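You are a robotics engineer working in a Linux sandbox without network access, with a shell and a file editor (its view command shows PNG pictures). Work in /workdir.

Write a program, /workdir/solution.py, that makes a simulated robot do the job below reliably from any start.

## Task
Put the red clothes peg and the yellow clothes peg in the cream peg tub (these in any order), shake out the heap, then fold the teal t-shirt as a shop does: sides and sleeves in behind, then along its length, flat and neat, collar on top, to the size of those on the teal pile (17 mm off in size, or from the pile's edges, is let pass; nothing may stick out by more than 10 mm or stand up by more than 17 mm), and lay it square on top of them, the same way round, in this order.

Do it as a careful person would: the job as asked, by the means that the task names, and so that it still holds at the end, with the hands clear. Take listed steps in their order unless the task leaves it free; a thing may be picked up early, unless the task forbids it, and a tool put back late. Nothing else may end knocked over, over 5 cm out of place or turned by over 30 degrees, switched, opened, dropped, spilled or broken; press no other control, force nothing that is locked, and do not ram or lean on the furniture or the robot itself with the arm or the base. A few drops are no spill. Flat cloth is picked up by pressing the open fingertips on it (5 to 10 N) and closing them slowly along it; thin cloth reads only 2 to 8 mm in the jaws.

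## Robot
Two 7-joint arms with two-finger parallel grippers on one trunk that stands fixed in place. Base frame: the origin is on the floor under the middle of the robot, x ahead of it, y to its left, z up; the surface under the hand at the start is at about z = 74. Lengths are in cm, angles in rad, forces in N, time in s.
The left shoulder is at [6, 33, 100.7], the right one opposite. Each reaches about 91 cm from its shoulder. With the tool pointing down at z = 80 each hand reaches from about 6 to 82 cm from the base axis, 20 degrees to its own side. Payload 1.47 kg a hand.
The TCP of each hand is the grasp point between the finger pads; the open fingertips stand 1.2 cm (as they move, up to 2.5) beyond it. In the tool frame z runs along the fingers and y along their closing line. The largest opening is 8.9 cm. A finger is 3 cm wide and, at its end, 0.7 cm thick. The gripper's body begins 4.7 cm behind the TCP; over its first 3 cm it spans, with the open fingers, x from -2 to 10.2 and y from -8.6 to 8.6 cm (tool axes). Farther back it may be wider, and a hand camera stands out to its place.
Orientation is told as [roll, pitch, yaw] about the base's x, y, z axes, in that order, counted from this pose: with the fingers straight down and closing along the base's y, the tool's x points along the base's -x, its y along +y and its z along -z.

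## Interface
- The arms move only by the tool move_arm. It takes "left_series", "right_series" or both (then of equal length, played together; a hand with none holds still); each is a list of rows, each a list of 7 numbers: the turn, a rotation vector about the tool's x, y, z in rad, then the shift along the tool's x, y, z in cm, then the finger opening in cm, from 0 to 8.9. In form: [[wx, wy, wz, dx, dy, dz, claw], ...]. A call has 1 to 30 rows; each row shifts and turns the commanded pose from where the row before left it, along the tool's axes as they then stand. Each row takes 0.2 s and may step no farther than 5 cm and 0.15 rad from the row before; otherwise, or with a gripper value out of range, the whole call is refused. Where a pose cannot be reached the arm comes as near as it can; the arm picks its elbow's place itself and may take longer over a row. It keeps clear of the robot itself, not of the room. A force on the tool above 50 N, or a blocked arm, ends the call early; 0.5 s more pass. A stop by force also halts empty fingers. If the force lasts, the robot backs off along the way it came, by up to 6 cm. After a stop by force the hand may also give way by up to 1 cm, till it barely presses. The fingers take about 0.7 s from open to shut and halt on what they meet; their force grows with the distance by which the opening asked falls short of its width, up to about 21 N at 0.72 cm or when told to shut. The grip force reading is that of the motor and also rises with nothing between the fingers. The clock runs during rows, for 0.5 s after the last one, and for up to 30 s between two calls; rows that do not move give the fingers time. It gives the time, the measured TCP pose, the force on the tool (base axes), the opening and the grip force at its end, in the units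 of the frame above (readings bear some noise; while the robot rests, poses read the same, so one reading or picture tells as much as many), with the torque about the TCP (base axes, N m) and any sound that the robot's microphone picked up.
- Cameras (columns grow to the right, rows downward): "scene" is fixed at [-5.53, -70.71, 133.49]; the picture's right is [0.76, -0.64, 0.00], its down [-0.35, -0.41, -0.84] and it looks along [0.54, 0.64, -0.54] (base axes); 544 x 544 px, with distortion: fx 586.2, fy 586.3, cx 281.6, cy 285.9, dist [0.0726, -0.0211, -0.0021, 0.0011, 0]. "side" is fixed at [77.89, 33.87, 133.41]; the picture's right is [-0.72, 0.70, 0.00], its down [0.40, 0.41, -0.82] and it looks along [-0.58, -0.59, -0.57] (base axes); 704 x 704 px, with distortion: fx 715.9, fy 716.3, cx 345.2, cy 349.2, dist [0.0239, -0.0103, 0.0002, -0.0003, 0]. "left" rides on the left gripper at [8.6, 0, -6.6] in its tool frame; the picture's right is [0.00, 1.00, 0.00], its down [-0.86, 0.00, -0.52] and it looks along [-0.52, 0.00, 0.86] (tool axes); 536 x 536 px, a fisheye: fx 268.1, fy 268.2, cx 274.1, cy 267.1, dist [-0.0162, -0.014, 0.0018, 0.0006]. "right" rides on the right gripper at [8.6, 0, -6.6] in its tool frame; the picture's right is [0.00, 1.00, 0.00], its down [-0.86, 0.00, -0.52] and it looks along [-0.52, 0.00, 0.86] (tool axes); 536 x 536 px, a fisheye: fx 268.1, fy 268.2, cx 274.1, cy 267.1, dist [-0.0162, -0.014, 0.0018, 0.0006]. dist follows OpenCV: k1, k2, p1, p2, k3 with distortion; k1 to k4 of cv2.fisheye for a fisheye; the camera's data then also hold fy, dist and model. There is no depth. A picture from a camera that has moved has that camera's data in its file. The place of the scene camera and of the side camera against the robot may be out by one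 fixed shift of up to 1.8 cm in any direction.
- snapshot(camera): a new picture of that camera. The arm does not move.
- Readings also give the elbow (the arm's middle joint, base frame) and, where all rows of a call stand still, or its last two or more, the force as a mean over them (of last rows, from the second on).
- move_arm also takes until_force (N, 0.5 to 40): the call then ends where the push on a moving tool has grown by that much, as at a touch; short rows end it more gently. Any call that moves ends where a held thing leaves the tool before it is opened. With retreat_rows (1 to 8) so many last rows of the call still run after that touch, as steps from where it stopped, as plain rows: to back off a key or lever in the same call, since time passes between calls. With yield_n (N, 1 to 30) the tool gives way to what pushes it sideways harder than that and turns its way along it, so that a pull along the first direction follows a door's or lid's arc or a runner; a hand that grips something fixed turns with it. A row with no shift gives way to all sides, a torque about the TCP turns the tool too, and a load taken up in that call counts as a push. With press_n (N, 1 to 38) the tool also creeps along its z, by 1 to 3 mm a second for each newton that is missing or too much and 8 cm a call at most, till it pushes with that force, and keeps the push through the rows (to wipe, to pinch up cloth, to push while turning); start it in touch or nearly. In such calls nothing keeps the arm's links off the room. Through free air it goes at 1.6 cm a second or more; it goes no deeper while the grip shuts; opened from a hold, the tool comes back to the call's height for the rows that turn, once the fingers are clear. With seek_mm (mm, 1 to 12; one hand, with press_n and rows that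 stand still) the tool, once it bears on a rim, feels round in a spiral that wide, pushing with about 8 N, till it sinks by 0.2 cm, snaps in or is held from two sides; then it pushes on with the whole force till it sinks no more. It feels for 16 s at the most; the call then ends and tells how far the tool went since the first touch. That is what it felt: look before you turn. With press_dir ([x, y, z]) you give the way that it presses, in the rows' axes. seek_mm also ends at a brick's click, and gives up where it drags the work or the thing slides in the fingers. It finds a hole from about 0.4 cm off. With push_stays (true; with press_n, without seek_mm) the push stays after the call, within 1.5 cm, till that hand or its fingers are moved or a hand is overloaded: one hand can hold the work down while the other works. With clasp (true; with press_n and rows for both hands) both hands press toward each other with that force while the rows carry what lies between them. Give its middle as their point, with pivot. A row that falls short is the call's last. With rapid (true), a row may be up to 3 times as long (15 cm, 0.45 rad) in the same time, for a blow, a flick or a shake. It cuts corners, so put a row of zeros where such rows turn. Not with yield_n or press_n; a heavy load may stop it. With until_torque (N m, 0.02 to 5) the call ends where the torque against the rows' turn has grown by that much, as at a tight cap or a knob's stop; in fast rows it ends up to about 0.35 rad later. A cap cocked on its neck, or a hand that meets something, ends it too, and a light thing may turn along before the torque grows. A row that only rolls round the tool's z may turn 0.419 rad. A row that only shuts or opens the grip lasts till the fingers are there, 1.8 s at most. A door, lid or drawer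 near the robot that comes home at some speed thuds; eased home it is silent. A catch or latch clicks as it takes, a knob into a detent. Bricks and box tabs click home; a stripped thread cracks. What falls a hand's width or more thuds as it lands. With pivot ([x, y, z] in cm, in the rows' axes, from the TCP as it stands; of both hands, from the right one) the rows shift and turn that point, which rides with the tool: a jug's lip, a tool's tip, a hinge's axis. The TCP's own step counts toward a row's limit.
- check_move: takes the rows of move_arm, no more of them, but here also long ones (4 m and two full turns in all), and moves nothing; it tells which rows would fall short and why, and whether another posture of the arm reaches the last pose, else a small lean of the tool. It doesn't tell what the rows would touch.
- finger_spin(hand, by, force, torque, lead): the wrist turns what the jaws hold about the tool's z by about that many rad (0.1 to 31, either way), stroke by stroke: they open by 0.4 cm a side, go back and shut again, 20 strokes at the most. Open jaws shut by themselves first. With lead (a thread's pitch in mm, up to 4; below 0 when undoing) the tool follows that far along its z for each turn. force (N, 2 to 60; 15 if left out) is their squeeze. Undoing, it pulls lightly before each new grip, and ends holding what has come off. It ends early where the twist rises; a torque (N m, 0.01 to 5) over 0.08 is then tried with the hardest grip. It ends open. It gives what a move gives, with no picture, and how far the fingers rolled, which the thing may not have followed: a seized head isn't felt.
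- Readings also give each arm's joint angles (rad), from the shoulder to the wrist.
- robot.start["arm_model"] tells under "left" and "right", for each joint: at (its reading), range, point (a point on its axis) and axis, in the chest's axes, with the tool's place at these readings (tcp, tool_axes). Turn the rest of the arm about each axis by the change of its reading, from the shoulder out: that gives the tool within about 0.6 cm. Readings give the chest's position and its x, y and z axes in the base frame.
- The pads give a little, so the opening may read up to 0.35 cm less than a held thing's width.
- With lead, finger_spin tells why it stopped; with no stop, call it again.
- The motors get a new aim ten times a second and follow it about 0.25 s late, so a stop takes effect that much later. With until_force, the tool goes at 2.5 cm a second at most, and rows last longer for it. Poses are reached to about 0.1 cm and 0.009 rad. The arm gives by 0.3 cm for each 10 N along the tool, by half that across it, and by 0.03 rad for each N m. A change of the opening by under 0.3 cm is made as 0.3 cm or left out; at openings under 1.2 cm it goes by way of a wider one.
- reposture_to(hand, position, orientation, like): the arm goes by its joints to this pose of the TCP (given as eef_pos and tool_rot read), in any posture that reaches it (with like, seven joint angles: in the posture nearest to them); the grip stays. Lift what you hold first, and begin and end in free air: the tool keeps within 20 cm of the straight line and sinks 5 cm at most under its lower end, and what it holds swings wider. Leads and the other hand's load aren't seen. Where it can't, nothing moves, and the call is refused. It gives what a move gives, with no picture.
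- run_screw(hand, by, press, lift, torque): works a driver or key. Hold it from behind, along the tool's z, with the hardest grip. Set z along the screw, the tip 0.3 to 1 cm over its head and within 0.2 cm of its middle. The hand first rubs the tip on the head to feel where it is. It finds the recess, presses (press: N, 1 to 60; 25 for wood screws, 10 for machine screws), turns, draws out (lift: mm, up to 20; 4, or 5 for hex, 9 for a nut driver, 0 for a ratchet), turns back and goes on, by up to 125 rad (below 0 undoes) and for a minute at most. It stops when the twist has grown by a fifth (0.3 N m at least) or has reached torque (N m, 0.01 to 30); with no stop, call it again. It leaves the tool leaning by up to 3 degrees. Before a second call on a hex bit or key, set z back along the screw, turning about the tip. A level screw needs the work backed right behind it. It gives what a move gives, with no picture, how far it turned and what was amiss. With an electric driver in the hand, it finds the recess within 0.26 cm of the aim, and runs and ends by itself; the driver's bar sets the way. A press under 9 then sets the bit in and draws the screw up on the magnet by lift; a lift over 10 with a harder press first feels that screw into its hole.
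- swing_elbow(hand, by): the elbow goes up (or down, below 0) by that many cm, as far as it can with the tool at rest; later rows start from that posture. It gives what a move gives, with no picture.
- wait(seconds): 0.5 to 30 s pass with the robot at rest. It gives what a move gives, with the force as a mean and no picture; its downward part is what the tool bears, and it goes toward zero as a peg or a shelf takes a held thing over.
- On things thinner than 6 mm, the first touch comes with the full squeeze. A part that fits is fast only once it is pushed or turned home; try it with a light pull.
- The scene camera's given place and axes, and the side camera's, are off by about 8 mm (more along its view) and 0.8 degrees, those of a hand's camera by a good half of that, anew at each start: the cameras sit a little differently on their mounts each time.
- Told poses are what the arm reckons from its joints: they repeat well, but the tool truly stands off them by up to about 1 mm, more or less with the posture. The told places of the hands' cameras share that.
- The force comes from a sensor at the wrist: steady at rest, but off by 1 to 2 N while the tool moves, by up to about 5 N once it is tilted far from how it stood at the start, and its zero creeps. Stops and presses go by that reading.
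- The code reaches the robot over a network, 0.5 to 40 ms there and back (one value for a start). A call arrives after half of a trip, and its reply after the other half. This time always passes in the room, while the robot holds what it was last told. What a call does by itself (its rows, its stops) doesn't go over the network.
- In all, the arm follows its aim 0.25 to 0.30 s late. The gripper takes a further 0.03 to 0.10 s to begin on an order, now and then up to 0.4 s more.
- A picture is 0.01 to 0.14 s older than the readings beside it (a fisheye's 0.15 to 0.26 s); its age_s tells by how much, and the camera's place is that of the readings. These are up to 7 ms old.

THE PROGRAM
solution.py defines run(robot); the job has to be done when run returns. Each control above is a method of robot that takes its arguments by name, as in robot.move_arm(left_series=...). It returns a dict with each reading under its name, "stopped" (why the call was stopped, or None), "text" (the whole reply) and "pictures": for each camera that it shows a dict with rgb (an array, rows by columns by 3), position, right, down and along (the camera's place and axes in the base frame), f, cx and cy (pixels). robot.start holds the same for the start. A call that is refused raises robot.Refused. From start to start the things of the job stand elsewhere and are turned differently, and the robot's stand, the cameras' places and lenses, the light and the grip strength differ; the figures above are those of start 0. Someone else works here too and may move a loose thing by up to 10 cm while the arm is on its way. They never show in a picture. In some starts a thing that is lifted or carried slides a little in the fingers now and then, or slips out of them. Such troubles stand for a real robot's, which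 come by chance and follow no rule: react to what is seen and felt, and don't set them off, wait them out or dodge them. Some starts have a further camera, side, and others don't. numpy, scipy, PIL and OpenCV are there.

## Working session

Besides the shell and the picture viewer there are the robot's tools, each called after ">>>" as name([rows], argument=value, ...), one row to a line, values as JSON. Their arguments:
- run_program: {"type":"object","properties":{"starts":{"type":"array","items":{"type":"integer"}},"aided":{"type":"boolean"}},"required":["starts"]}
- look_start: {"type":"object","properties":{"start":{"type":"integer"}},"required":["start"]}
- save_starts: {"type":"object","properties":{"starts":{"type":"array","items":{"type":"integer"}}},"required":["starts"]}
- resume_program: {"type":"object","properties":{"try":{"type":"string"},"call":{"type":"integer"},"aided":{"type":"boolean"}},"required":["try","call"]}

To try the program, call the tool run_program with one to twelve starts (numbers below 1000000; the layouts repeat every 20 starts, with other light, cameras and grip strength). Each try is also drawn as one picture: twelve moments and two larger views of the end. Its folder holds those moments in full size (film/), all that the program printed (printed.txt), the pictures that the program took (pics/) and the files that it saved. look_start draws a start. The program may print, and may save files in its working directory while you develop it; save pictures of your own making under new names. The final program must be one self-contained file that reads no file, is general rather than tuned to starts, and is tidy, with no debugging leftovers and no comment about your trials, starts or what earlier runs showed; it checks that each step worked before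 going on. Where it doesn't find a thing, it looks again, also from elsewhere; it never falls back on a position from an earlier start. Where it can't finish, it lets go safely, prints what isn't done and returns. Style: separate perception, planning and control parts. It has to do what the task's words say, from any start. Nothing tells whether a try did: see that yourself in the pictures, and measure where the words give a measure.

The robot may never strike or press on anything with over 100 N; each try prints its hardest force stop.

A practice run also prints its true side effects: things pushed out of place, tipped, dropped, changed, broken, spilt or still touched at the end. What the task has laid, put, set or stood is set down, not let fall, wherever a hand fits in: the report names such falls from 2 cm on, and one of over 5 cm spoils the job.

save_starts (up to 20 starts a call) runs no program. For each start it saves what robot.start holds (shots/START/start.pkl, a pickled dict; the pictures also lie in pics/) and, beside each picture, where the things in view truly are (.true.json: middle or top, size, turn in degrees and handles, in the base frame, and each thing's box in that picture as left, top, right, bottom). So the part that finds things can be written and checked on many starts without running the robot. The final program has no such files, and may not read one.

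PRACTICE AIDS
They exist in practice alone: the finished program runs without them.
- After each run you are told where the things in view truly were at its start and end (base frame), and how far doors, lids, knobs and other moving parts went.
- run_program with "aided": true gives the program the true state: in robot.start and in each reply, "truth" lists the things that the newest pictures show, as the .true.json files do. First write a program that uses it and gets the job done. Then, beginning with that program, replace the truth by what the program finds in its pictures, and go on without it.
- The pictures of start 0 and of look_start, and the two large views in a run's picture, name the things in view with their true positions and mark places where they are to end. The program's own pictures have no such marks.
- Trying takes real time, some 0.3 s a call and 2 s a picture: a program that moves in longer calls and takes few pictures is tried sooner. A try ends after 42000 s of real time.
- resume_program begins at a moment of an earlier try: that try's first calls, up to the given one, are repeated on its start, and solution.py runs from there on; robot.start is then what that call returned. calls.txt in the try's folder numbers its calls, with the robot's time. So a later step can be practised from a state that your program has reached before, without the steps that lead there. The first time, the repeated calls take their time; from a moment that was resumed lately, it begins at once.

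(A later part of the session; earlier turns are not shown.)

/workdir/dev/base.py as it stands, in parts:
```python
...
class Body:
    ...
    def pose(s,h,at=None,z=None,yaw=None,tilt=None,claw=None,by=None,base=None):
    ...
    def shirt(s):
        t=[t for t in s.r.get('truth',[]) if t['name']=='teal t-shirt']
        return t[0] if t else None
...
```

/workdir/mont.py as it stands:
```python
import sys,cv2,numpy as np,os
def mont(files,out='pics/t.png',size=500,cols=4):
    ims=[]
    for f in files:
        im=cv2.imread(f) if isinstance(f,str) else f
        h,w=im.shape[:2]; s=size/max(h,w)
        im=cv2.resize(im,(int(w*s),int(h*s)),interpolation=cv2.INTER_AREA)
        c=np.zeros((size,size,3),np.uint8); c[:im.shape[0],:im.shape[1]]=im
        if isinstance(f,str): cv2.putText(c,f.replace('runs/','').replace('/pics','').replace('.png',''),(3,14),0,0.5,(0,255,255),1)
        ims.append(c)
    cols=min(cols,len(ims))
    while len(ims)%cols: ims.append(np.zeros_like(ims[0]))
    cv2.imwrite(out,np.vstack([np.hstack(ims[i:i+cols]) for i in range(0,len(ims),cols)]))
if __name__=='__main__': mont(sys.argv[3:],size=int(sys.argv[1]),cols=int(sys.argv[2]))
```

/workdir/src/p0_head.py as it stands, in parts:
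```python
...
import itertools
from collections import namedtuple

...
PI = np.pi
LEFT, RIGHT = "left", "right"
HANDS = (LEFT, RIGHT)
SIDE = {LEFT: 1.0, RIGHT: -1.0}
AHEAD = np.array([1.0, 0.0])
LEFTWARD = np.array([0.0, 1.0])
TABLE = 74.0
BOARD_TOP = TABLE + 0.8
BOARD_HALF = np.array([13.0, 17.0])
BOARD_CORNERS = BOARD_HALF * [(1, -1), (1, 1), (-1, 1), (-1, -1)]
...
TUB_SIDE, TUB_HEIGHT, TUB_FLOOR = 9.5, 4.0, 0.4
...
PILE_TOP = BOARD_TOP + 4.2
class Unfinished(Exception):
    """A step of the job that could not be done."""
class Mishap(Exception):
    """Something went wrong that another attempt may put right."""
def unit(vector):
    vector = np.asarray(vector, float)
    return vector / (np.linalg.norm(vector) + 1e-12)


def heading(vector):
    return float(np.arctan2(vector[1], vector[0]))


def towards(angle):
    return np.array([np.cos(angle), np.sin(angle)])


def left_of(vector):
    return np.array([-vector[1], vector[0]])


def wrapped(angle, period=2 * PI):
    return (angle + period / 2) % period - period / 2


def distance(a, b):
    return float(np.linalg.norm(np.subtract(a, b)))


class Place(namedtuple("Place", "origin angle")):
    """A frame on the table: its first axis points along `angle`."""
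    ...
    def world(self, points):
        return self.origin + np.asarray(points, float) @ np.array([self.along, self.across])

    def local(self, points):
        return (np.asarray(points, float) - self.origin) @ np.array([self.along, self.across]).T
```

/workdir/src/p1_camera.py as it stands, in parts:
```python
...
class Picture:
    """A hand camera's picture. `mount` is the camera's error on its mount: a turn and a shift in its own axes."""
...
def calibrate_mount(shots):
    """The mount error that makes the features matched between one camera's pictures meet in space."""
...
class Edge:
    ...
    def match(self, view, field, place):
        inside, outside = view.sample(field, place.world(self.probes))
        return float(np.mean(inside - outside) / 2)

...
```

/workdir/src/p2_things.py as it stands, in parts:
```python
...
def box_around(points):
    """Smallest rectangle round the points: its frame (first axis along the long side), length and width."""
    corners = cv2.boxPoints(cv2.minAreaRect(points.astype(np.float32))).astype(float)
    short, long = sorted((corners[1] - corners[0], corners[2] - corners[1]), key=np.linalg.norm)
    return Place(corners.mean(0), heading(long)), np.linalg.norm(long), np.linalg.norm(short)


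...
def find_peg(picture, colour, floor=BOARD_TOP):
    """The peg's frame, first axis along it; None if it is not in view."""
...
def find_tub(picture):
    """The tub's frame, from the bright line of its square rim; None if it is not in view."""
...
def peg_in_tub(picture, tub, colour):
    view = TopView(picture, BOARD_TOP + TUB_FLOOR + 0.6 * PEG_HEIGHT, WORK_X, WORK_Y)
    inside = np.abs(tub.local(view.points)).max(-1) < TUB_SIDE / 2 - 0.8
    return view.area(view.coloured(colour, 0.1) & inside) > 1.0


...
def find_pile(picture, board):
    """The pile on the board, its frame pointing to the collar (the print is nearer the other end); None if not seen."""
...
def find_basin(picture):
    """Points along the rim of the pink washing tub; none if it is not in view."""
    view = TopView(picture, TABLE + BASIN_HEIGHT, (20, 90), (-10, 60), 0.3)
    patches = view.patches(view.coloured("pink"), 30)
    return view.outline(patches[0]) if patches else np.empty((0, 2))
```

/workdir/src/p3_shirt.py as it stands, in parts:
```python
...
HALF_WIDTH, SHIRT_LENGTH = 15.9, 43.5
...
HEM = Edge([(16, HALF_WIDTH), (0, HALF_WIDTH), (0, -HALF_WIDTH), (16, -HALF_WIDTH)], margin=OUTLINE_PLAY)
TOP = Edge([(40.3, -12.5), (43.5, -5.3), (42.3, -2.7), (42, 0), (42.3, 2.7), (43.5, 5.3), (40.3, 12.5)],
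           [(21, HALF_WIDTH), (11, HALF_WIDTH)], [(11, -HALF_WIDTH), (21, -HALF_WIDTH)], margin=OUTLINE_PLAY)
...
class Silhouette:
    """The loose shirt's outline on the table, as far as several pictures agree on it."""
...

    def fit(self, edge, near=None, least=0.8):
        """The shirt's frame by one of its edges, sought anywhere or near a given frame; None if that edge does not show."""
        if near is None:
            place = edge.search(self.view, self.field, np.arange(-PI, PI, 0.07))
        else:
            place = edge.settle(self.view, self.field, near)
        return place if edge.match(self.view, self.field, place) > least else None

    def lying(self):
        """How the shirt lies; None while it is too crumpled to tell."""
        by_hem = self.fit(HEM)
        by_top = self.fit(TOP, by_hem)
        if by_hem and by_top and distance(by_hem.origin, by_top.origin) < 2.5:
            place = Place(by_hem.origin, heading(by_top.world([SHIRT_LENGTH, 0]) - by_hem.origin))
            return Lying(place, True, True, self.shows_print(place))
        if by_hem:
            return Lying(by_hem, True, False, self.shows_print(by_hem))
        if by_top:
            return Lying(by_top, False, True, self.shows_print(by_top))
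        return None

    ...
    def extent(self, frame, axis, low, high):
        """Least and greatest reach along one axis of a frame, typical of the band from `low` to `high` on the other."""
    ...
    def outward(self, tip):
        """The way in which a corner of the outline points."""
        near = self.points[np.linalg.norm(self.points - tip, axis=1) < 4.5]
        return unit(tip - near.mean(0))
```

```bash
cd /workdir; python - <<'E'
p='src/p3_shirt.py'; s=open(p).read()
s=s.replace("def fit(self, edge, near=None, least=0.8):","def fit(self, edge, least, near=None):").replace("by_hem = self.fit(HEM)\n","by_hem = self.fit(HEM, 0.76)\n").replace("self.fit(TOP, by_hem)","self.fit(TOP, 0.8, by_hem)")
open(p,'w').write(s)
E
cat > src/p4_paths.py <<'E'


# ---------------------------------------------------------------------------
# Planning: poses and paths
# ---------------------------------------------------------------------------

ROW_TIME = 0.2
FINGER_LENGTH, WRIST_TO_TIPS = 2.45, 27.1
WIDE, WIDE_SHORTER = 8.9, 1.25
CAMERA_ON_TOOL = np.array([8.6, 0.0, -6.6])
POINTING_DOWN = np.diag([-1.0, 1.0, -1.0])
SHOULDER = {LEFT: np.array([6.0, 33.0, 100.7]), RIGHT: np.array([6.0, -33.0, 100.7])}
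UPRIGHT = np.zeros(2)


class Pose(namedtuple("Pose", "x y z yaw lean_x lean_y opening")):
    """A hand: the place of its fingertips, its turn about the vertical, the way and angle that its fingers lean."""

    @staticmethod
    def of(at, z, yaw, lean=UPRIGHT, opening=0.0):
        return Pose(*at, z, yaw, *lean, opening)

    @staticmethod
    def of_tool(tcp, axes, near_yaw, opening):
        lean = unit(axes[:2, 2]) * np.arccos(np.clip(-axes[2, 2], -1, 1))
        turn = Rotation.from_rotvec([-lean[1], lean[0], 0]).as_matrix() @ axes @ POINTING_DOWN
        tips = tcp + FINGER_LENGTH * axes[:, 2]
        return Pose.of(tips[:2], tips[2], near_yaw + wrapped(heading(turn[:, 0]) - near_yaw), lean, opening)

    @staticmethod
    def of_camera(camera, yaw, lean=UPRIGHT):
        axes = Pose.of((0, 0), 0, yaw, lean).axes
        return Pose.of_tool(camera - axes @ CAMERA_ON_TOOL, axes, yaw, WIDE)

    @property
    def at(self):
        return np.array([self.x, self.y])

    @property
    def lean(self):
        return np.array([self.lean_x, self.lean_y])

    @property
    def axes(self):
        turn = Rotation.from_rotvec([self.lean_y, -self.lean_x, 0]) * Rotation.from_rotvec([0, 0, self.yaw])
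        return turn.as_matrix() @ POINTING_DOWN

    @property
    def tcp(self):
        return np.array(self[:3]) - FINGER_LENGTH * self.axes[:, 2]

    def but(self, at=None, lean=None, **changes):
        if at is not None:
            changes.update(x=at[0], y=at[1])
        if lean is not None:
            changes.update(lean_x=lean[0], lean_y=lean[1])
        return self._replace(**changes)

    def moved(self, by=(0, 0), up=0.0):
        return self.but(at=self.at + by, z=self.z + up)

    def by_finger(self, side):
        """The pose that has its finger on that side where this one has the middle between the fingers."""
        closing = self.axes[:, 1]
        shift = -closing * np.sign(closing[:2] @ side) * self.opening / 2
        return self.moved(shift[:2], shift[2])


def azimuth(hand, at):
    return heading(np.subtract(at[:2], SHOULDER[hand][:2]))


def yaw_for(hand, at, camera):
    """The yaw within the wrist's range that puts the hand's camera on the given side."""
    return azimuth(hand, at) + (heading(camera) + PI - azimuth(hand, at)) % (2 * PI)


def yaw_margin(hand, at, yaw):
    return PI - 0.1 - abs(yaw - azimuth(hand, at) - PI)


def within_reach(hand, pose):
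    """The pose, leaning just enough more for the wrist to be neither too far from the shoulder nor too near."""
    away = towards(azimuth(hand, pose.at))
    for extra in sorted(0.05 * np.arange(-14, 21), key=abs):
        leaning = pose.but(lean=pose.lean + extra * away)
        fingers = leaning.axes[:, 2]
        wrist = np.array(pose[:3]) - WRIST_TO_TIPS * fingers - SHOULDER[hand]
        stretch = np.hypot(wrist @ fingers, np.linalg.norm(np.cross(wrist, fingers)) - 7.6)
        if stretch <= 63.5 and np.linalg.norm(wrist) >= 22.5:
            return leaning
    return pose


def eased(routes, speed):
    """Evenly timed poses along the hands' routes, in step with each other, with a soft start and stop."""
    routes = {hand: np.array(route) for hand, route in routes.items()}
    legs = np.array([np.diff(route, axis=0) for route in routes.values()])
    shifts = np.linalg.norm(legs[..., :3], axis=-1) / (speed * ROW_TIME)
    turns = (np.abs(legs[..., 3]) + np.linalg.norm(legs[..., 4:6], axis=-1)) / 0.21
    marks = np.r_[0, np.cumsum(np.maximum(shifts, turns).max(0) + 1e-6)]
    times = np.linspace(0, 1, max(3, int(np.ceil(marks[-1]))) + 1)[1:]
    done = marks[-1] * (times - 0.85 * np.sin(2 * PI * times) / (2 * PI))
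    return {hand: [Pose(*row) for row in np.transpose([np.interp(done, marks, column) for column in route.T])]
            for hand, route in routes.items()}


def straight(start, end, rows):
    return [Pose(*row) for row in np.linspace(start, end, rows + 1)[1:]]


def rows_along(poses):
    """The rows of move_arm that lead from the first pose through the others."""
    return [[*map(float, Rotation.from_matrix(a.axes.T @ b.axes).as_rotvec()), *map(float, a.axes.T @ (b.tcp - a.tcp)),
             float(np.clip(b.opening, 0, WIDE))] for a, b in zip(poses, poses[1:])]


def closing_path(start, sweep):
    """Shuts the fingers slowly; with a sweep, the hand follows so that the finger on that side stays put."""
    openings = [start.opening] * 2 + list(np.linspace(start.opening, 1.4, 4)[1:]) + [0.0] * 2
    creep = 0.01 * towards(start.yaw)
    return [start.but(opening=opening).moved(sweep * (start.opening - max(opening, 0.4)) / 2 + creep * row)
            for row, opening in enumerate(openings)]


def fold_path(start, landing, height, lean, rows):
    """An arch from the pinch to where it lands, the fingers leaning back toward the crease."""
    way, radius = unit(landing - start.at), distance(landing, start.at) / 2
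    return [start.but(at=start.at + way * radius * (1 - np.cos(PI * t)), lean=-way * lean * t,
                      z=start.z + (TABLE + height - start.z) * t + 0.9 * radius * np.sin(PI * t))
            for t in np.r_[np.linspace(0, 1, rows + 1)[1:-1], 0.985, 1]]


def stroke_path(start, way, height, length, opening=2.5):
    """Lets go of an edge and draws the rear finger over it, which smooths out the crimp of the pinch."""
    rise = opening * np.sin(np.linalg.norm(start.lean))
    z = TABLE + height
    steps = [(0, start.z + rise, 1), (0.02, start.z + rise, 1), (0.3 * length, z + 0.8 * rise, 0.8),
             (0.65 * length, z + 0.6 * rise, 0.6), (length, z + 0.4 * rise, 0.4), (length + 1, z + 4, 0.2), (length + 1, z + 8, 0)]
    path = [start.but(z=start.z + rise / 2, opening=opening / 2 + 0.1)]
    path += [start.but(at=start.at + way * s, z=level, lean=start.lean * share, opening=opening) for s, level, share in steps]
    return [pose.by_finger(-way) for pose in path]
E
cat > src/p5_plans.py <<'E'


# ---------------------------------------------------------------------------
# Planning: where to pinch the shirt, and how to hold it
# ---------------------------------------------------------------------------

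# The fingers meet `at`; the outer one comes in along `sweep` (zero: both close in); the camera is best on side `camera`.
Pinch = namedtuple("Pinch", "at sweep camera opening floor", defaults=(3.2, TABLE))
Fold = namedtuple("Fold", "pinch landing height lean")

SHOULDER_GRIP = 11.5
HANGING_END = 2.0
FOLDED_WIDTH_LESS = 0.6
HEM_SHORT = 0.0
PACKET_GRIP = 6.6


class Workspace:
    """The free table between the board and the washing tub; `lane` is the line along which the shirt is laid."""

    def __init__(self, board, basin):
        self.board = board
        self.basin = cv2.convexHull(basin.astype(np.float32)) if len(basin) else None
        rightmost = board.world(BOARD_CORNERS)[:, 1].max() + 25.5
        leftmost = min(basin[basin[:, 0] < 76, 1], default=40) - 19.5
        self.lane = float(np.clip(-2, rightmost, leftmost) if rightmost < leftmost else (rightmost + leftmost) / 2)

    def from_basin(self, point):
        return np.inf if self.basin is None else -cv2.pointPolygonTest(self.basin, tuple(map(float, point)), True)

    def can_pinch(self, point):
        off_board = (np.abs(self.board.local(point)) - BOARD_HALF).max() > 2.5
        return 25 < point[0] < 70 and point[1] < 38 and off_board and self.from_basin(point) > 3.0

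    def pinch_pose(self, hand, pinch, turn=0.0):
        """The open hand just above the cloth, its camera clear of the washing tub and its wrist free to go on by `turn`."""
        def merit(camera):
            yaw = yaw_for(hand, pinch.at, camera)
            later = yaw_margin(hand, (30, self.lane), yaw + turn)
            clear = min(self.from_basin(pinch.at + camera * out) for out in (5, 8, 11)) > 3.5
            return min(yaw_margin(hand, pinch.at, yaw), later, 0.15), clear

        yaw = yaw_for(hand, pinch.at, max((pinch.camera, -pinch.camera), key=merit))
        return Pose.of(pinch.at - pinch.sweep * pinch.opening / 2, pinch.floor + 0.55, yaw, opening=pinch.opening)

    def plan_hold(self, pinches, turn=0.0):
        """Pinch poses for a two-handed hold that is to end up turned by `turn`, and that hold."""
        line = pinches[LEFT].at - pinches[RIGHT].at
        starts, yaws = {}, {}
        for hand, pinch in pinches.items():
            to_square = wrapped(heading(SIDE[hand] * line) - heading(pinch.camera)) - line_turn(pinches)
            starts[hand] = self.pinch_pose(hand, pinch, to_square + turn)
            yaws[hand] = starts[hand].yaw + to_square
        return starts, Hold(float(np.linalg.norm(line)), yaws)


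def line_turn(points):
    """How far the line from the right hand's point to the left hand's is turned from lying straight across."""
    return wrapped(heading(points[LEFT].at - points[RIGHT].at) - PI / 2)


class Hold(namedtuple("Hold", "span yaws")):
    """Two hands on the cloth: how far apart they are, and their yaws while they stand side by side."""

    def poses(self, x, y, z, turn=0.0):
        frame = Place(np.array([x, y]), turn)
        return {hand: Pose.of(frame.world([0, SIDE[hand] * self.span / 2]), z, self.yaws[hand] + turn) for hand in HANDS}

    def route(self, points, turn=0.0):
        return {hand: [self.poses(*point, turn)[hand] for point in points] for hand in HANDS}

    def lift_route(self, starts, point, turn=0.0):
        """From the pinches up to a point, turning about the middle between the hands."""
        middle = np.mean([pose[:3] for pose in starts.values()], 0)
        halfway = self.poses(*(middle + point) / 2, (line_turn(starts) + turn) / 2)
        return {hand: [starts[hand].moved(up=5), halfway[hand], self.poses(*point, turn)[hand]] for hand in HANDS}


def side_by_side(first, second):
    """Two pinches, the one farther left for the left hand."""
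    return dict(zip(HANDS, sorted((first, second), key=lambda pinch: -pinch.at[1])))


def end_pinches(seen, workspace, other_pair):
    """Pinches on the two farthest tips of crumpled cloth; with `other_pair`, on its third corner and the tip nearer to that."""
    outline = np.array([point for point in seen.outline[::3] if workspace.can_pinch(point)])
    if len(outline) < 10:
        raise Unfinished("the shirt lies out of reach")
    apart = np.linalg.norm(outline[:, None] - outline, axis=-1)
    tips = outline[list(np.unravel_index(apart.argmax(), apart.shape))]
    if other_pair:
        corner = outline[np.abs((outline - tips[0]) @ left_of(unit(tips[1] - tips[0]))).argmax()]
        pairs = [pair for pair in ((corner, tips[0]), (corner, tips[1])) if distance(*pair) > 18]
        tips = min(pairs, key=lambda pair: distance(*pair), default=tips)
    return side_by_side(*[Pinch(tip - 1.2 * seen.outward(tip), np.zeros(2), seen.outward(tip)) for tip in tips])


def edge_pinches(seen, shirt, at_hem):
    """Pinches on the hem's corners or on the shoulders: first the one left of the shirt's axis, then the other."""
    pinches = []
    for side in (1, -1):
        across = side * (HALF_WIDTH - 1.7 if at_hem else SHOULDER_GRIP)
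        hem, top = seen.extent(shirt, 0, across - 0.8, across + 0.8)
        along, inward = (hem + 2.2, shirt.along) if at_hem else (top - 1.9, -shirt.along)
        pinches.append(Pinch(shirt.world([along, across]), inward, side * shirt.across, 3.4))
    return pinches


def for_face_down(pinches, face_up):
    """Shares out an edge's pinches so that the shirt comes down on its face when laid with its hem away from the robot."""
    return dict(zip(HANDS if face_up else HANDS[::-1], pinches))


def side_fold(seen, shirt, side, crease, second):
    """Folds for the hem's corner and the sleeve that turn one side in over a crease `crease` off the shirt's axis."""
    inward, edge = -side * shirt.across, int(side > 0)
    outline = shirt.local(seen.outline)
    sleeve = outline[(outline[:, 0] > 28) & (outline[:, 0] < 37)]
    tip = sleeve[np.argmax(side * sleeve[:, 1])]
    corner_across = seen.extent(shirt, 1, 2, 4)[edge] - side * 1.7
    corner = (seen.extent(shirt, 0, corner_across - 0.8, corner_across + 0.8)[0] + 1.7, corner_across)
    far, near = (RIGHT, LEFT) if side > 0 else (LEFT, RIGHT)
    grips = {far: (corner, crease - 0.3, 1.1, 0.35 * second),
             near: (tip - (0, side * 2.2), crease, 1.2 + 0.5 * second, 0.6 * second)}
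    folds = {}
    for hand, (point, line, height, lean) in grips.items():
        pinch = Pinch(shirt.world(point), inward, -shirt.along, 3.0)
        folds[hand] = Fold(pinch, pinch.at + inward * (2 * (side * point[1] - line) - 0.6), height, lean)
    return folds


def length_fold(seen, shirt):
    """Folds for both hands that bring the narrowed shirt's hem over to its collar."""
    middle = seen.extent(shirt, 1, 3, 10).mean()
    collar = np.mean([seen.extent(shirt, 0, across - 0.6, across + 0.6)[1] for across in (-5.3, 5.3)])
    hem = np.mean([seen.extent(shirt, 0, middle + across - 1, middle + across + 1)[0] for across in (-6.5, 6.5)])
    chest_middle = seen.extent(shirt, 1, 24, 36).mean()
    folds = {}
    for hand in HANDS:
        across = -SIDE[hand] * 6.5
        pinch = Pinch(shirt.world([hem + 2.0, middle + across]), shirt.along, -SIDE[hand] * shirt.across)
        folds[hand] = Fold(pinch, shirt.world([collar - 2.0 - HEM_SHORT, chest_middle + across]), 2.4, 0.7)
    return folds


def packet_frame(seen, shirt):
    """The folded shirt's frame: from the middle of its crease toward its collar."""
    crease, collar = seen.extent(shirt, 0, -6, 6)
    near, far = ([along, seen.extent(shirt, 1, along - 2, along + 2).mean()] for along in (crease + 4, collar - 7))
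    return Place(shirt.world([crease, near[1]]), shirt.angle + heading(np.subtract(far, near)))


def packet_pinches(packet):
    return {hand: Pinch(packet.world([2.8, -SIDE[hand] * PACKET_GRIP]), packet.along, -SIDE[hand] * packet.across,
                        5.0, TABLE + 0.4) for hand in HANDS}


# The way of the fingertips over the pile: along it from its middle, above its top, lean forward, left hand's lean to the right.
STACKING = ((13, 23, 0.5, 0.55), (13, 18.8, 0.55, 0.55), (3, 12.7, 0.5, 0.45), (-6.5, 4, 0.45, 0.25), (-9.5, 1.4, 0.4, 0.15))
LEAVING = ((-9.5, 1.5, 0.4, 2.5), (-9.5, 1.7, 0.4, 5), (-9.5, 1.8, 0.4, 5), (-9.5, 4, 0.35, 5), (-9, 8, 0.25, 5), (-8, 12, 0.15, 5))


def over_pile(hand, hold, pile, along, above, forward, sideways):
    lean = pile.along * forward - SIDE[hand] * pile.across * (sideways if hand == LEFT else 0.1)
    return hold.poses(*pile.world([along, 0]), PILE_TOP + above, pile.angle)[hand].but(lean=lean)


def stacking_route(hold, pile):
    """Sets the hanging packet's collar on the pile's far edge and lays the rest down toward the robot."""
    return {hand: [over_pile(hand, hold, pile, *step) for step in STACKING] for hand in HANDS}


def leaving_path(hold, pile):
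    """Opens with the upper fingers at rest, so that the lower ones slip out from under the crease, and rises."""
    return {hand: [over_pile(hand, hold, pile, along, above, forward, 0.15).but(opening=opening).by_finger(pile.along)
                   for along, above, forward, opening in LEAVING] for hand in HANDS}


def board_shift(board, pile):
    """The shift of the board that brings the pile within reach of both hands; a steeper slant would turn the board."""
    wanted = (np.array([46.0, -41.0]) - pile.origin) @ np.array([board.along, board.across]).T
    across = max(wanted[1], 0.0)
    return board.along * np.clip(wanted[0], -0.2 * across, 0.2 * across) + board.across * across


def push_route(board, shift):
    """The right hand's way down beside the board, along with it on two spread fingers, and up again."""
    way = board.across * np.sign(shift @ board.across)
    contact = board.origin - way * (BOARD_HALF[1] + 1.3)
    touching = Pose.of(contact, TABLE + 0.25 - WIDE_SHORTER, yaw_for(RIGHT, contact, -way), opening=WIDE)
    end = touching.moved(shift)
    return ([touching.moved(-2.2 * way, 16), touching.moved(-2.2 * way)], [touching, end],
            [end.moved(-way), end.moved(-2 * way, 16)])
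E
cat > src/p6_control.py <<'E'


# ---------------------------------------------------------------------------
# Control
# ---------------------------------------------------------------------------

MOST_ROWS = 30
BRISK, STEADY, GENTLE = 34.0, 19.0, 11.0


class Arms:
    """Moves the hands, and keeps the poses that they were last told."""

    def __init__(self, robot):
        self.robot, self.reading = robot, robot.start
        self.aim = {}
        for hand in HANDS:
            roll = SIDE[hand] * self.reading[hand + "_joint angles"][6]
            self.aim[hand] = self.measured(hand, azimuth(hand, self.reading[hand + "_eef_pos"]) + PI + roll, self.gap(hand))

    def measured(self, hand, near_yaw, opening):
        axes = Rotation.from_euler("xyz", self.reading[hand + "_tool_rot"]).as_matrix() @ POINTING_DOWN
        return Pose.of_tool(np.array(self.reading[hand + "_eef_pos"], float), axes, near_yaw, opening)

    def gap(self, hand):
        return self.reading[hand + "_finger_gap"]

    def holding(self):
        return [hand for hand in HANDS if self.aim[hand].opening == 0 and self.gap(hand) > 0.08]

    def play(self, paths, **options):
        """Plays one pose a row; tells whether the hands got to the end."""
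        for first in range(0, len(next(iter(paths.values()))), MOST_ROWS):
            parts = {hand: [self.aim[hand], *path[first:first + MOST_ROWS]] for hand, path in paths.items()}
            self.reading = self.robot.move_arm(**{hand + "_series": rows_along(part) for hand, part in parts.items()}, **options)
            if not all([self._note_end(hand, part, "press_n" in options) for hand, part in parts.items()]):
                return False
        return True

    def _note_end(self, hand, path, pressed):
        end = path[-1]
        now = self.measured(hand, end.yaw, end.opening)
        off = np.abs(np.subtract(now, end))
        if self.reading["stopped"] or off[:2 if pressed else 3].max() > 1.2 or off[3:6].max() > 0.08:
            nearest = min(path, key=lambda pose: distance(pose[:3], now[:3]))
            self.aim[hand] = self.measured(hand, nearest.yaw, end.opening)
            return False
        if pressed:
            end = end.but(z=now.z - 0.3)
        elif distance(path[-2][:3], end[:3]) < 0.6:
            end = end.but(at=now.at, z=now.z)
        self.aim[hand] = end
        return True

    def glide(self, goals, speed=BRISK):
        """Goes smoothly to a pose, or through a list of poses, for each hand named."""
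        routes = {hand: [goal] if isinstance(goal, Pose) else goal for hand, goal in goals.items()}
        routes = {hand: [self.aim[hand]] + [within_reach(hand, pose) for pose in route] for hand, route in routes.items()}
        return self.play(eased(routes, speed), rapid=True)

    def reach(self, goals, speed=BRISK):
        if not self.glide(goals, speed):
            raise Mishap("a hand did not get to its place")

    def check_grip(self, hands, arrived=True):
        if not arrived or set(hands) - set(self.holding()):
            raise Mishap("the grip was lost or the way was blocked")

    def carry(self, goals, speed=STEADY):
        self.check_grip(goals, self.glide(goals, speed))

    def lower_to_touch(self, hand, z, force):
        start = self.aim[hand]
        self.play({hand: straight(start, start.but(z=z), int((start.z - z) / 0.35) + 1)}, until_force=force)

    def set_opening(self, hands, opening):
        self.play({hand: [self.aim[hand].but(opening=opening)] for hand in hands})

    def pinch(self, starts, pinches):
        """Presses the open fingertips on the cloth and shuts them along it."""
        self.reach({hand: [pose.moved(up=8), pose] for hand, pose in starts.items()})
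        paths = {hand: closing_path(self.aim[hand], pinch.sweep) for hand, pinch in pinches.items()}
        self.check_grip(pinches, self.play(paths, press_n=6))

    def stroke(self, way, heights, length):
        self.play({hand: stroke_path(self.aim[hand], way, height, length) for hand, height in heights.items()}, rapid=True)

    def let_go(self, hands=HANDS):
        """Opens where the hands are and rises clear."""
        opened = {hand: self.aim[hand].but(opening=max(self.aim[hand].opening, 3.5)) for hand in hands}
        self.play({hand: [pose.moved(up=up) for up in (0.02, 0.04, 1, 4, 8)] for hand, pose in opened.items()})


class Cameras:
    """The hands' cameras, with their mount errors taken out once these are known."""

    def __init__(self, robot):
        self.robot = robot
        self.mounts = {hand: np.zeros(6) for hand in HANDS}

    def picture(self, hand):
        reply = self.robot.snapshot(camera=hand)
        return Picture(reply["pictures"][hand], self.mounts[hand], reply[hand + "_finger_gap"])

    def calibrate(self, hand, shots):
        """Works out a camera's mount from its shots, and gives these as corrected pictures."""
        self.mounts[hand] = calibrate_mount(shots)
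        return [Picture(shot, self.mounts[hand]) for shot in shots]
E
cat dev/tcal2.py | head -45; cat dev/tpink.py
```

```text
import pickle,glob,sys,time
exec(open('src/p0_head.py').read()+open('src/p1_camera.py').read())
np.set_printoptions(precision=2,suppress=True,linewidth=200)
def matches(shots,mode):
    pics=[Picture(s) for s in shots]; pairs=[]
    if mode=='sift':
        sift=cv2.SIFT_create(nfeatures=3000,contrastThreshold=0.006,enable_precise_upscale=True); F=[]
        for p in pics:
            k,d=sift.detectAndCompute(cv2.cvtColor(p.rgb,cv2.COLOR_RGB2GRAY),p.usable())
            d=np.sqrt(d/(d.sum(1,keepdims=True)+1e-6))
            F.append((p.bearings([q.pt for q in k]),d))
        for i,j in itertools.combinations(range(len(pics)),2):
            a,b=F[i][0]@pics[i].axes.T,F[j][0]@pics[j].axes.T; base=unit(pics[j].position-pics[i].position)
            na=np.cross(base,a); na/=np.linalg.norm(na,axis=1,keepdims=True)
            par=(a@base)[:,None]-(b@base)[None]
            ok=(np.abs(na@b.T)<0.06)&(par>-0.05)&(a@b.T>0.7)
            D=np.sqrt(np.maximum(2-2*F[i][1]@F[j][1].T,0)); D[~ok]=2
            o=np.argsort(D,1)[:,:2]; r=np.arange(len(D)); d1,d2=D[r,o[:,0]],D[r,o[:,1]]
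            g=(d1<0.8*d2)&(d1<0.42)&(D.argmin(0)[o[:,0]]==r)
            pairs.append((i,j,F[i][0][g],F[j][0][o[g,0]]))
    return pairs
def solve(shots,pairs):
    def misses(mount):
        mounted=[Picture(s,mount) for s in shots]; out=[]
        for i,j,first,second in pairs:
            a,b=first@mounted[i].axes.T,second@mounted[j].axes.T
            base=unit(mounted[j].position-mounted[i].position)
            spread=np.hypot(np.linalg.norm(np.cross(base,a),axis=1),np.linalg.norm(np.cross(base,b),axis=1))
            out.append(np.cross(a,b)@base/(spread+1e-6))
        return np.concatenate(out)
    e=np.array([.01,.01,.01,.5,.5,.5]); m=np.zeros(6)
    for noise in (0.015,0.005,0.002):
        f=least_squares(lambda m:np.r_[misses(m)/noise,0.5*m/e],m,loss='cauchy',x_scale=e); m=f.x
    r=misses(m); k=np.abs(r)<0.005
    C=np.linalg.inv(f.jac.T@f.jac)
    return m,k.sum(),len(k),r[k].std(),np.sqrt(np.diag(C))
if __name__=='__main__':
  for d in sorted(glob.glob('runs/008_*')):
    for h in HANDS:
        shots=[pickle.load(open(f'{d}/v_c{i}_{h}.pkl','rb')) for i in range(5)]
        t0=time.time(); P=matches(shots,'sift'); m,n,N,s,sd=solve(shots,P)
        print(d[9:],h[0],np.degrees(m[:3]),m[3:],n,N,round(s*268,2),np.degrees(sd[:3]),sd[3:],[len(p[2]) for p in P],round(time.time()-t0,1))
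import pickle,glob,json,sys
sys.path.insert(0,'.')
exec(open('src/p0_head.py').read()+open('src/p1_camera.py').read()+open('src/p2_things.py').read())
from mont import mont
ims=[]
for k in range(20):
    s=pickle.load(open(f'shots/{k}/start.pkl','rb')); p=Picture(s['pictures']['left'])
    v=TopView(p,81,(20,95),(-10,60),0.25); m=v.patches(v.coloured('pink'),20)
    T={}
    for f in glob.glob(f'shots/{k}/pics/*.true.json'):
        d=json.load(open(f))
        for t in (d if isinstance(d,list) else d['things']): T[t['name']]=t
    b=T['plywood shirt board']; B=Place(np.array(b['centre'][:2]),np.radians(b['yaw']+90)).world([(-13,17),(13,17)])
    P=v.points[m[0]] if m else None
    print(k,'L',s['left_eef_pos'],'R',s['right_eef_pos'],'board left',B.round(0).tolist(),'pink minx %.0f'%P[:,0].min(),[ (x,round(P[P[:,0]<x,1].min())) for x in (48,55,62,72) if (P[:,0]<x).any()])
    ims.append(cv2.resize(s['pictures']['left']['rgb'][...,::-1],(300,300)))
mont(ims,size=300,cols=7)
```

```bash
cd /workdir; python - <<'E'
p='src/p5_plans.py'; s=open(p).read()
s=s.replace('''def side_fold(''','''def plan_edge_hold(seen, lying, workspace):
    """The edge to take the shirt by next ("shoulders", "hem", or "turn" if the hands would have to cross) and the pinches."""
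    edges = [name for name, free in (("shoulders", lying.top_free), ("hem", lying.hem_free)) if free]
    options = [(name, edge_pinches(seen, lying.place, name == "hem")) for name in edges]
    options = [(name, pinches) for name, pinches in options if all(workspace.can_pinch(pinch.at) for pinch in pinches)]
    for name, pinches in options:
        if abs(line_turn(for_face_down(pinches, lying.face_up))) < 1.85:
            return name, for_face_down(pinches, lying.face_up)
    if not options:
        return None, None
    name, pinches = options[-1]
    return "turn" if name == "hem" else name, side_by_side(*pinches)


def ready_to_fold(lying, workspace):
    if lying is None or lying.face_up or not (lying.hem_free and lying.top_free):
        return False
    return distance(lying.place.origin, (67.5, workspace.lane)) < 3.5 and abs(wrapped(lying.place.angle - PI)) < 0.15


def side_fold(''').replace("HANGING_END = 2.0\n","")
open(p,'w').write(s)
E
cat > src/p7_job.py <<'E'


# ---------------------------------------------------------------------------
# The job
# ---------------------------------------------------------------------------

PEG_SLOTS = {"red": 1.6, "yellow": -1.6}
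PEG_TRIES, SPREAD_TRIES, FOLD_TRIES = 5, 14, 4
SURVEY_MIDDLE = {LEFT: np.array([45.0, 0.0, 0.0]), RIGHT: np.array([44.0, -48.0, 0.0])}
SURVEY_VIEWS = (((0, -5, 108), 0.5 * PI, 0), ((8, 0, 116), PI, 0), ((2, 5, 108), PI, 0.5), ((0, 7, 111), 1.45 * PI, 0))
CREASE = 9.8


class Job:
    """The steps of the job. Each looks at its result, and raises Mishap or Unfinished if that is not right."""

    def __init__(self, robot):
        self.arms, self.cameras = Arms(robot), Cameras(robot)
        self.board = self.board_home = self.workspace = None

    # Looking

    def survey(self, first_shots):
        """Calibrates both hand cameras from several sides and finds the board."""
        shots = {hand: [first_shots[hand]] for hand in HANDS}
        for offset, yaw, lean in SURVEY_VIEWS:
            self.arms.glide({hand: Pose.of_camera(SURVEY_MIDDLE[hand] + offset, yaw, lean * AHEAD) for hand in HANDS})
            for hand in HANDS:
                shots[hand].append(self.cameras.picture(hand).data)
        for hand in HANDS:
            self.cameras.calibrate(hand, shots[hand])
        self.look_at_board()
        self.board_home = self.board

    def rise_to(self, goals):
        self.arms.glide({hand: [self.arms.aim[hand].but(z=max(self.arms.aim[hand].z, 88)), goal] for hand, goal in goals.items()})

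    def views_of_board(self):
        """Pictures of the board and what is on it: from above, then from other places."""
        middle = np.array([*(self.board.origin if self.board else SURVEY_MIDDLE[RIGHT][:2]), 0])
        for offset, yaw in (((6, 0, 112), PI), ((8, 10, 120), PI), ((0, -6, 114), 0.6 * PI)):
            self.rise_to({LEFT: Pose.of((42, 18), 109.5, PI, opening=WIDE), RIGHT: Pose.of_camera(middle + offset, yaw)})
            yield self.cameras.picture(RIGHT)

    def search(self, name, find):
        for picture in self.views_of_board():
            found = find(picture)
            if found is not None:
                return found, picture
        raise Unfinished(f"the {name} was not found")

    def look_at_board(self):
        self.board, picture = self.search("board", find_board)
        return picture

    def look_at_pile(self):
        return find_pile(self.look_at_board(), self.board) or self.search("pile", lambda picture: find_pile(picture, self.board))[0]

    def look_at_shirt(self):
        lane = self.workspace.lane if self.workspace else 0.0
        for x, z in ((45, 109.5), (40, 120)):
            self.rise_to({hand: Pose.of((x, lane + SIDE[hand] * 13), z, PI, opening=WIDE) for hand in HANDS})
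            pictures = [self.cameras.picture(hand) for hand in HANDS]
            self.workspace = Workspace(self.board, find_basin(pictures[0]))
            with suppress(Mishap):
                return Silhouette(pictures, self.board)
        raise Unfinished("the shirt was not found")

    # The pegs

    def put_peg_away(self, colour):
        for tries_left in range(PEG_TRIES, -1, -1):
            tub, picture = self.search("peg tub", find_tub)
            if peg_in_tub(picture, tub, colour):
                return
            if not tries_left:
                raise Unfinished(f"the {colour} peg is not in the tub")
            peg = find_peg(picture, colour) or self.search(f"{colour} peg", lambda picture: find_peg(picture, colour))[0]
            try:
                self.pick_peg(peg, colour)
                self.set_peg_down(PEG_SLOTS[colour])
            except Mishap:
                self.drop_nothing()

    def pick_peg(self, peg, colour):
        def over(place):
            return Pose.of(place.origin, 85.5, PI + wrapped(place.angle, PI), opening=3.6)

        floor = BOARD_TOP if (np.abs(self.board.local(peg.origin)) < BOARD_HALF).all() else TABLE
        self.arms.reach({RIGHT: over(peg)})
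        close_up = find_peg(self.cameras.picture(RIGHT), colour, floor)
        if close_up is None or distance(close_up.origin, peg.origin) > 3:
            raise Mishap("the peg has been moved")
        self.arms.reach({RIGHT: [over(close_up).but(z=82), over(close_up).but(z=floor + 2.6)]}, STEADY)
        self.arms.lower_to_touch(RIGHT, floor + 0.23, 6)
        self.arms.set_opening([RIGHT], 0)
        self.arms.carry({RIGHT: self.arms.aim[RIGHT].but(z=82.5)})

    def set_peg_down(self, slot):
        tub = find_tub(self.cameras.picture(RIGHT))
        for place in ((-6, 0), (-10, -5)):
            if tub is None:
                self.arms.carry({RIGHT: Pose.of(self.board.world((0, 10)) + place, 88, PI)})
                tub = find_tub(self.cameras.picture(RIGHT))
        if tub is None:
            raise Mishap("the peg tub is not in view")
        tub = Place(tub.origin, wrapped(tub.angle, PI / 2))
        above = Pose.of(tub.world([0, slot]), BOARD_TOP + TUB_HEIGHT + 1.6, PI + tub.angle)
        self.arms.carry({RIGHT: above})
        self.arms.carry({RIGHT: above.but(z=BOARD_TOP + 2.2)}, GENTLE)
        self.arms.lower_to_touch(RIGHT, BOARD_TOP + 0.2, 3)
        self.arms.set_opening([RIGHT], 2.4)
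        self.arms.glide({RIGHT: self.arms.aim[RIGHT].but(z=86)}, STEADY)

    def drop_nothing(self):
        """After a mishap with a peg: sets it down if it is still held, and lets go."""
        if self.arms.holding():
            self.arms.lower_to_touch(RIGHT, TABLE + 0.2, 3)
            self.arms.let_go([RIGHT])

    # Spreading the shirt out

    def spread_out(self):
        """Takes the shirt up and lays it out until it lies flat on its face, hem far; gives its outline and frame."""
        edge, shakes = None, 0
        for _ in range(SPREAD_TRIES):
            seen = self.look_at_shirt()
            lying = seen.lying()
            if edge == "shoulders" and ready_to_fold(lying, self.workspace):
                return seen, lying.place
            try:
                edge, pinches = plan_edge_hold(seen, lying, self.workspace) if lying else (None, None)
                if edge is None:
                    depth = box_around(seen.outline)[2]
                    self.shake_out(end_pinches(seen, self.workspace, shakes % 3 == 2 or (shakes % 3 == 1 and depth > 21)))
                    shakes += 1
                else:
                    shakes = 0
                    {"shoulders": self.lay_by_shoulders, "hem": self.lay_by_hem, "turn": self.turn_round}[edge](pinches)
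            except Mishap:
                edge, shakes = None, 0
                self.put_down()
        raise Unfinished("the shirt would not lie flat")

    def take_up(self, pinches, point, turn=0.0, widest=np.inf):
        starts, hold = self.workspace.plan_hold(pinches, turn)
        self.arms.pinch(starts, pinches)
        hold = hold._replace(span=min(hold.span, widest))
        self.arms.carry(hold.lift_route({hand: self.arms.aim[hand] for hand in HANDS}, point, turn))
        return hold

    def shake_out(self, pinches):
        """Shakes the shirt while it hangs slack, draws it taut, and lays it down toward the robot."""
        lane = self.workspace.lane
        hold = self.take_up(pinches, (42, lane, 113), widest=30)
        hold = hold._replace(span=max(hold.span, 26))
        jerks = hold.route([(45, lane, 124)] * 2 + [(41, lane, 113)] * 2)
        self.arms.check_grip(HANDS, self.arms.play({hand: jerks[hand] * 3 for hand in HANDS}, rapid=True))
        taut = hold._replace(span=46).poses(41, lane, 113)
        rows = int((46 - hold.span) / 0.7) + 1
        self.arms.play({hand: straight(self.arms.aim[hand], taut[hand], rows) for hand in HANDS}, until_force=3)
        self.arms.check_grip(HANDS)
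        hold = hold._replace(span=distance(self.arms.aim[LEFT].at, self.arms.aim[RIGHT].at) - 1.0)
        self.arms.carry(hold.route([(43, lane, 113), (60, lane, 113), (62, lane, 107), (45, lane, 87.5), (28, lane, 75.6)]), 21)
        self.arms.let_go()

    def lay_by_hem(self, pinches):
        lane = self.workspace.lane
        hold = self.take_up(pinches, (16, lane, 118.6))
        self.arms.carry(hold.route([(18, lane, 115.6), (30, lane, 108.6), (63, lane, 76.6), (66.5, lane, 74.9)]))
        self.arms.stroke(AHEAD, dict.fromkeys(HANDS, 0.8), 3)

    def lay_by_shoulders(self, pinches):
        lane = self.workspace.lane
        hold = self.take_up(pinches, (73.5, lane, 116))
        self.arms.carry(hold.route([(72, lane, 113), (61, lane, 105), (32.3, lane, 76.6), (28.8, lane, 74.9)]))
        self.arms.stroke(-AHEAD, dict.fromkeys(HANDS, 0.8), 3)

    def turn_round(self, pinches):
        """For a shirt on its back: puts the hem down turned by a right angle, and lays it out with the hands changed over."""
        hold = self.take_up(pinches, (47, -14, 114), PI / 2)
        self.arms.carry(hold.route([(47, -19, 110), (47, -17, 95), (47, -2, 76.6), (47, 1, 74.9)], PI / 2))
        self.arms.stroke(LEFTWARD, dict.fromkeys(HANDS, 0.8), 3)
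        seen = self.look_at_shirt()
        shirt = seen.fit(HEM, 0.6, Place(np.array([47.0, 3.2]), -PI / 2))
        if shirt is None:
            raise Mishap("the hem did not come down flat")
        self.lay_by_hem(for_face_down(edge_pinches(seen, shirt, True), True))

    def put_down(self):
        """After a mishap: lays what the hands still hold on the table and lets go."""
        holding = self.arms.holding()
        lifted = [hand for hand in holding if self.arms.aim[hand].z > 95]
        lane = self.workspace.lane
        if len(lifted) == 1:
            hand, = lifted
            other, = set(HANDS) - {hand}
            self.rise_to({other: Pose.of((35, SIDE[other] * 42), 112, PI, opening=WIDE)})
            self.arms.glide({hand: Pose.of((62, lane - SIDE[hand] * 4), 120, PI)}, STEADY)
            self.arms.glide({hand: Pose.of((28, lane + SIDE[hand] * 10), 76, PI)}, STEADY)
        elif lifted:
            hold = Hold(min(distance(self.arms.aim[LEFT].at, self.arms.aim[RIGHT].at), 30), {hand: self.arms.aim[hand].yaw for hand in HANDS})
            self.arms.glide(hold.route([(55, lane, 105), (30, lane, 77)]), STEADY)
        self.arms.let_go()

    # Folding and stacking

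    def fold_over(self, folds, rows):
        pinches = {hand: fold.pinch for hand, fold in folds.items()}
        self.arms.pinch({hand: self.workspace.pinch_pose(hand, pinch) for hand, pinch in pinches.items()}, pinches)
        paths = {hand: [within_reach(hand, pose) for pose in fold_path(self.arms.aim[hand], *fold[1:], rows)]
                 for hand, fold in folds.items()}
        self.arms.check_grip(folds, self.arms.play(paths, rapid=True))
        self.arms.stroke(pinches[LEFT].sweep, {hand: fold.height for hand, fold in folds.items()}, 4)
        return self.look_at_shirt()

    def fold(self, seen, shirt):
        for second, side in enumerate((-1, 1)):
            seen = self.fold_over(side_fold(seen, shirt, side, CREASE, second), 10)
            for band in ((4, 16), (24, 36)):
                if abs(side * seen.extent(shirt, 1, *band)[second] - 9.3) > 2.0:
                    raise Mishap("a side did not fold in straight")
        seen = self.fold_over(length_fold(seen, shirt), 14)
        if np.ptp(seen.extent(shirt, 0, -6, 6)) > 25:
            raise Mishap("the shirt did not fold in half")

    def stack(self, shirt):
        self.push_board(board_shift(self.board, self.look_at_pile().place))
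        pile = self.look_at_pile()
        packet = packet_frame(self.look_at_shirt(), shirt)
        pinches = packet_pinches(packet)
        starts, hold = self.workspace.plan_hold(pinches, pile.place.angle)
        self.arms.pinch(starts, pinches)
        self.arms.carry({hand: [self.arms.aim[hand].moved(packet.along * along, up) for along, up in ((3, 8), (10, 22), (10, 28))]
                         for hand in HANDS})
        route = stacking_route(hold, pile.place)
        self.arms.carry({hand: route[hand][0] for hand in HANDS}, 13)
        self.arms.carry({hand: route[hand][1:] for hand in HANDS}, GENTLE)
        self.arms.play(leaving_path(hold, pile.place))
        self.look_at_pile()

    def push_board(self, shift):
        if abs(shift @ self.board.across) > 1.0:
            down, along, up = push_route(self.board, shift)
            self.arms.glide({RIGHT: down})
            self.arms.glide({RIGHT: along}, 7)
            self.arms.glide({RIGHT: up})

    def put_board_back(self):
        for _ in range(3):
            if distance(self.board.origin, self.board_home.origin) < 2.0:
                return
            self.push_board(self.board_home.origin - self.board.origin)
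            self.look_at_board()
        raise Unfinished("the board is not back in its place")

    def fold_and_stack(self):
        for _ in range(FOLD_TRIES):
            try:
                seen, shirt = self.spread_out()
                self.fold(seen, shirt)
                self.stack(shirt)
                return
            except Mishap:
                self.put_down()
            finally:
                self.put_board_back()
        raise Unfinished("the shirt is not folded and on the pile")


def run(robot):
    job = Job(robot)
    try:
        job.survey(robot.start["pictures"])
        for colour in PEG_SLOTS:
            job.put_peg_away(colour)
        job.fold_and_stack()
    except (Unfinished, robot.Refused) as trouble:
        job.arms.let_go()
        print("Not done:", trouble)
E
sed -i 's/^from collections import namedtuple/from collections import namedtuple\nfrom contextlib import suppress/' src/p0_head.py
cat > dev/wrap.py <<'E'


# ======================= development wrapper =======================
import os, sys, time, pickle, traceback
_LOG = open('log.txt', 'w'); _T0 = time.time()
np.set_printoptions(precision=2, suppress=True, linewidth=250)
def log(*a): print(*a, file=_LOG, flush=True)
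def start_no(): return int(os.getcwd().split('start')[-1].split('_')[0])
def where():
    names = []; f = sys._getframe(1)
    while f:
        if type(f.f_locals.get('self')).__name__ == 'Job' and not f.f_code.co_name.startswith('<'): names.append(f.f_code.co_name)
        f = f.f_back
    return [n for n in names[::-1] if n not in ('fold_and_stack', 'rise_to', 'views_of_board', 'search')]
class Timeout(BaseException): pass
BUDGET = 9000
class Proxy:
    def __init__(s, r): s.r = r; s.start = r.start; s.Refused = r.Refused; s.n = 0; s.job = None; s.cam = 'side' if 'side' in r.start['pictures'] else 'scene'; s.truth = None
    def move_arm(s, **k):
        if time.time() - _T0 > BUDGET: raise Timeout()
        t0 = time.time(); r = s.r.move_arm(**k); s.n += 1; w = where()
        hs = [h for h in HANDS if h + '_series' in k]
        extra = ' | '.join(l for l in r['text'].split('\n') if not l.startswith(('time', 'left_', 'right_', 'chest')) and 'joints allow' not in l and not l.startswith('stopped'))
        log(f"#{s.n} t={r['time']} rt={time.time()-t0:.0f} n={len(k[hs[0]+'_series'])} {'/'.join(w[-2:])}", *[f"{h[0].upper()}{np.round(r[h+'_eef_pos'],1).tolist()} F{r[h+'_ft_force']} g{r[h+'_finger_gap']}" for h in hs],
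            *[f'{a}={b}' for a, b in k.items() if 'series' not in a and a != 'rapid'], (r['stopped'] or '')[:90], extra[:250])
        if s.job and s.job.arms.holding() and any(r[h + '_finger_gap'] > .08 for h in hs) and 'peg' not in ''.join(w) and 'press_n' not in k: s.outside(w[-1])
        return r
    def outside(s, tag):
        r = s.r.snapshot(camera=s.cam); s.n += 1
        cv2.imwrite(f'o{s.n:03d}_{tag}.jpg', r['pictures'][s.cam]['rgb'][..., ::-1])
    def snapshot(s, camera):
        r = s.r.snapshot(camera=camera); s.n += 1; w = where(); s.truth = r.get('truth')
        pickle.dump(dict(r['pictures'][camera], truth=r.get('truth'), mount=s.job.cameras.mounts[camera], gap=r[camera + '_finger_gap'], board=s.job.board and tuple(s.job.board), where=w), open(f'v{s.n:03d}_{camera}.pkl', 'wb'))
        t = [t for t in r.get('truth') or [] if t['name'] == 'teal t-shirt']
        log(f'#{s.n} snap {camera}', '/'.join(w[-2:]), {k: t[0][k] for k in ('own_corners', 'neck', 'lies_open', 'top_z') if k in t[0]} if t and camera == RIGHT and 'peg' not in ''.join(w) and 'survey' not in w else '')
        if camera == RIGHT and ('look_at_shirt' in w or 'stack' in w): s.outside('look')
        return r
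def _spy(owner, name, show):
    f = getattr(owner, name) if isinstance(owner, type) else owner[name]
    def g(*a, **k):
        r = f(*a, **k); log('   >', name, show(r, *a)); return r
    if isinstance(owner, type): setattr(owner, name, g)
    else: owner[name] = g
_spy(Silhouette, 'lying', lambda r, s: r and (r.place.origin, round(wrapped(r.place.angle - PI), 3), r[1:]))
_spy(Silhouette, 'fit', lambda r, s, e, *a: ('HEM' if e is HEM else 'TOP', r and round(e.match(s.view, s.field, r), 2)))
_spy(globals(), 'plan_edge_hold', lambda r, *a: (r[0], 'lane', round(a[2].lane, 1), r[1] and [p.at for p in r[1].values()]))
_spy(globals(), 'end_pinches', lambda r, *a: (a[2], [p.at for p in r.values()]))
_spy(globals(), 'find_pile', lambda r, *a: r)
_spy(globals(), 'find_board', lambda r, *a: r)
_spy(globals(), 'packet_frame', lambda r, s, sh: (r, 'len', s.extent(r, 0, 4.5, 6), s.extent(r, 0, -6, -4.5), 'w', s.extent(r, 1, 2, 6), s.extent(r, 1, 12, 16)))
_mi = Mishap.__init__
def _mishap(s, *a): log('   !! Mishap', a, where()); _mi(s, *a)
Mishap.__init__ = _mishap
_ji = Job.__init__
def _job(s, robot): _ji(s, robot); robot.job = s
Job.__init__ = _job
_run = run
def variant(n): pass
def main(p): _run(p)
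def run(robot):
    variant(start_no())
    try: main(Proxy(robot))
    except Timeout: log('TIMEOUT'); print('dev timeout')
    except Exception: log(traceback.format_exc()); print(traceback.format_exc()[-400:])
    log('END', round(time.time() - _T0))
E
cat > mk.sh <<'E'
#!/bin/bash
# ./mk.sh            -> clean program;  ./mk.sh dev/x.py -> with dev wrapper and extras
if [ $# -eq 0 ]; then cat src/p*.py > solution.py; else cat src/p*.py dev/wrap.py "$@" > solution.py; fi
python -c "import ast;ast.parse(open('solution.py').read())"; wc -l solution.py
E
./mk.sh; python -m pyflakes solution.py 2>&1 | head
```

```text
1212 solution.py
python3.13: No module named pyflakes
```

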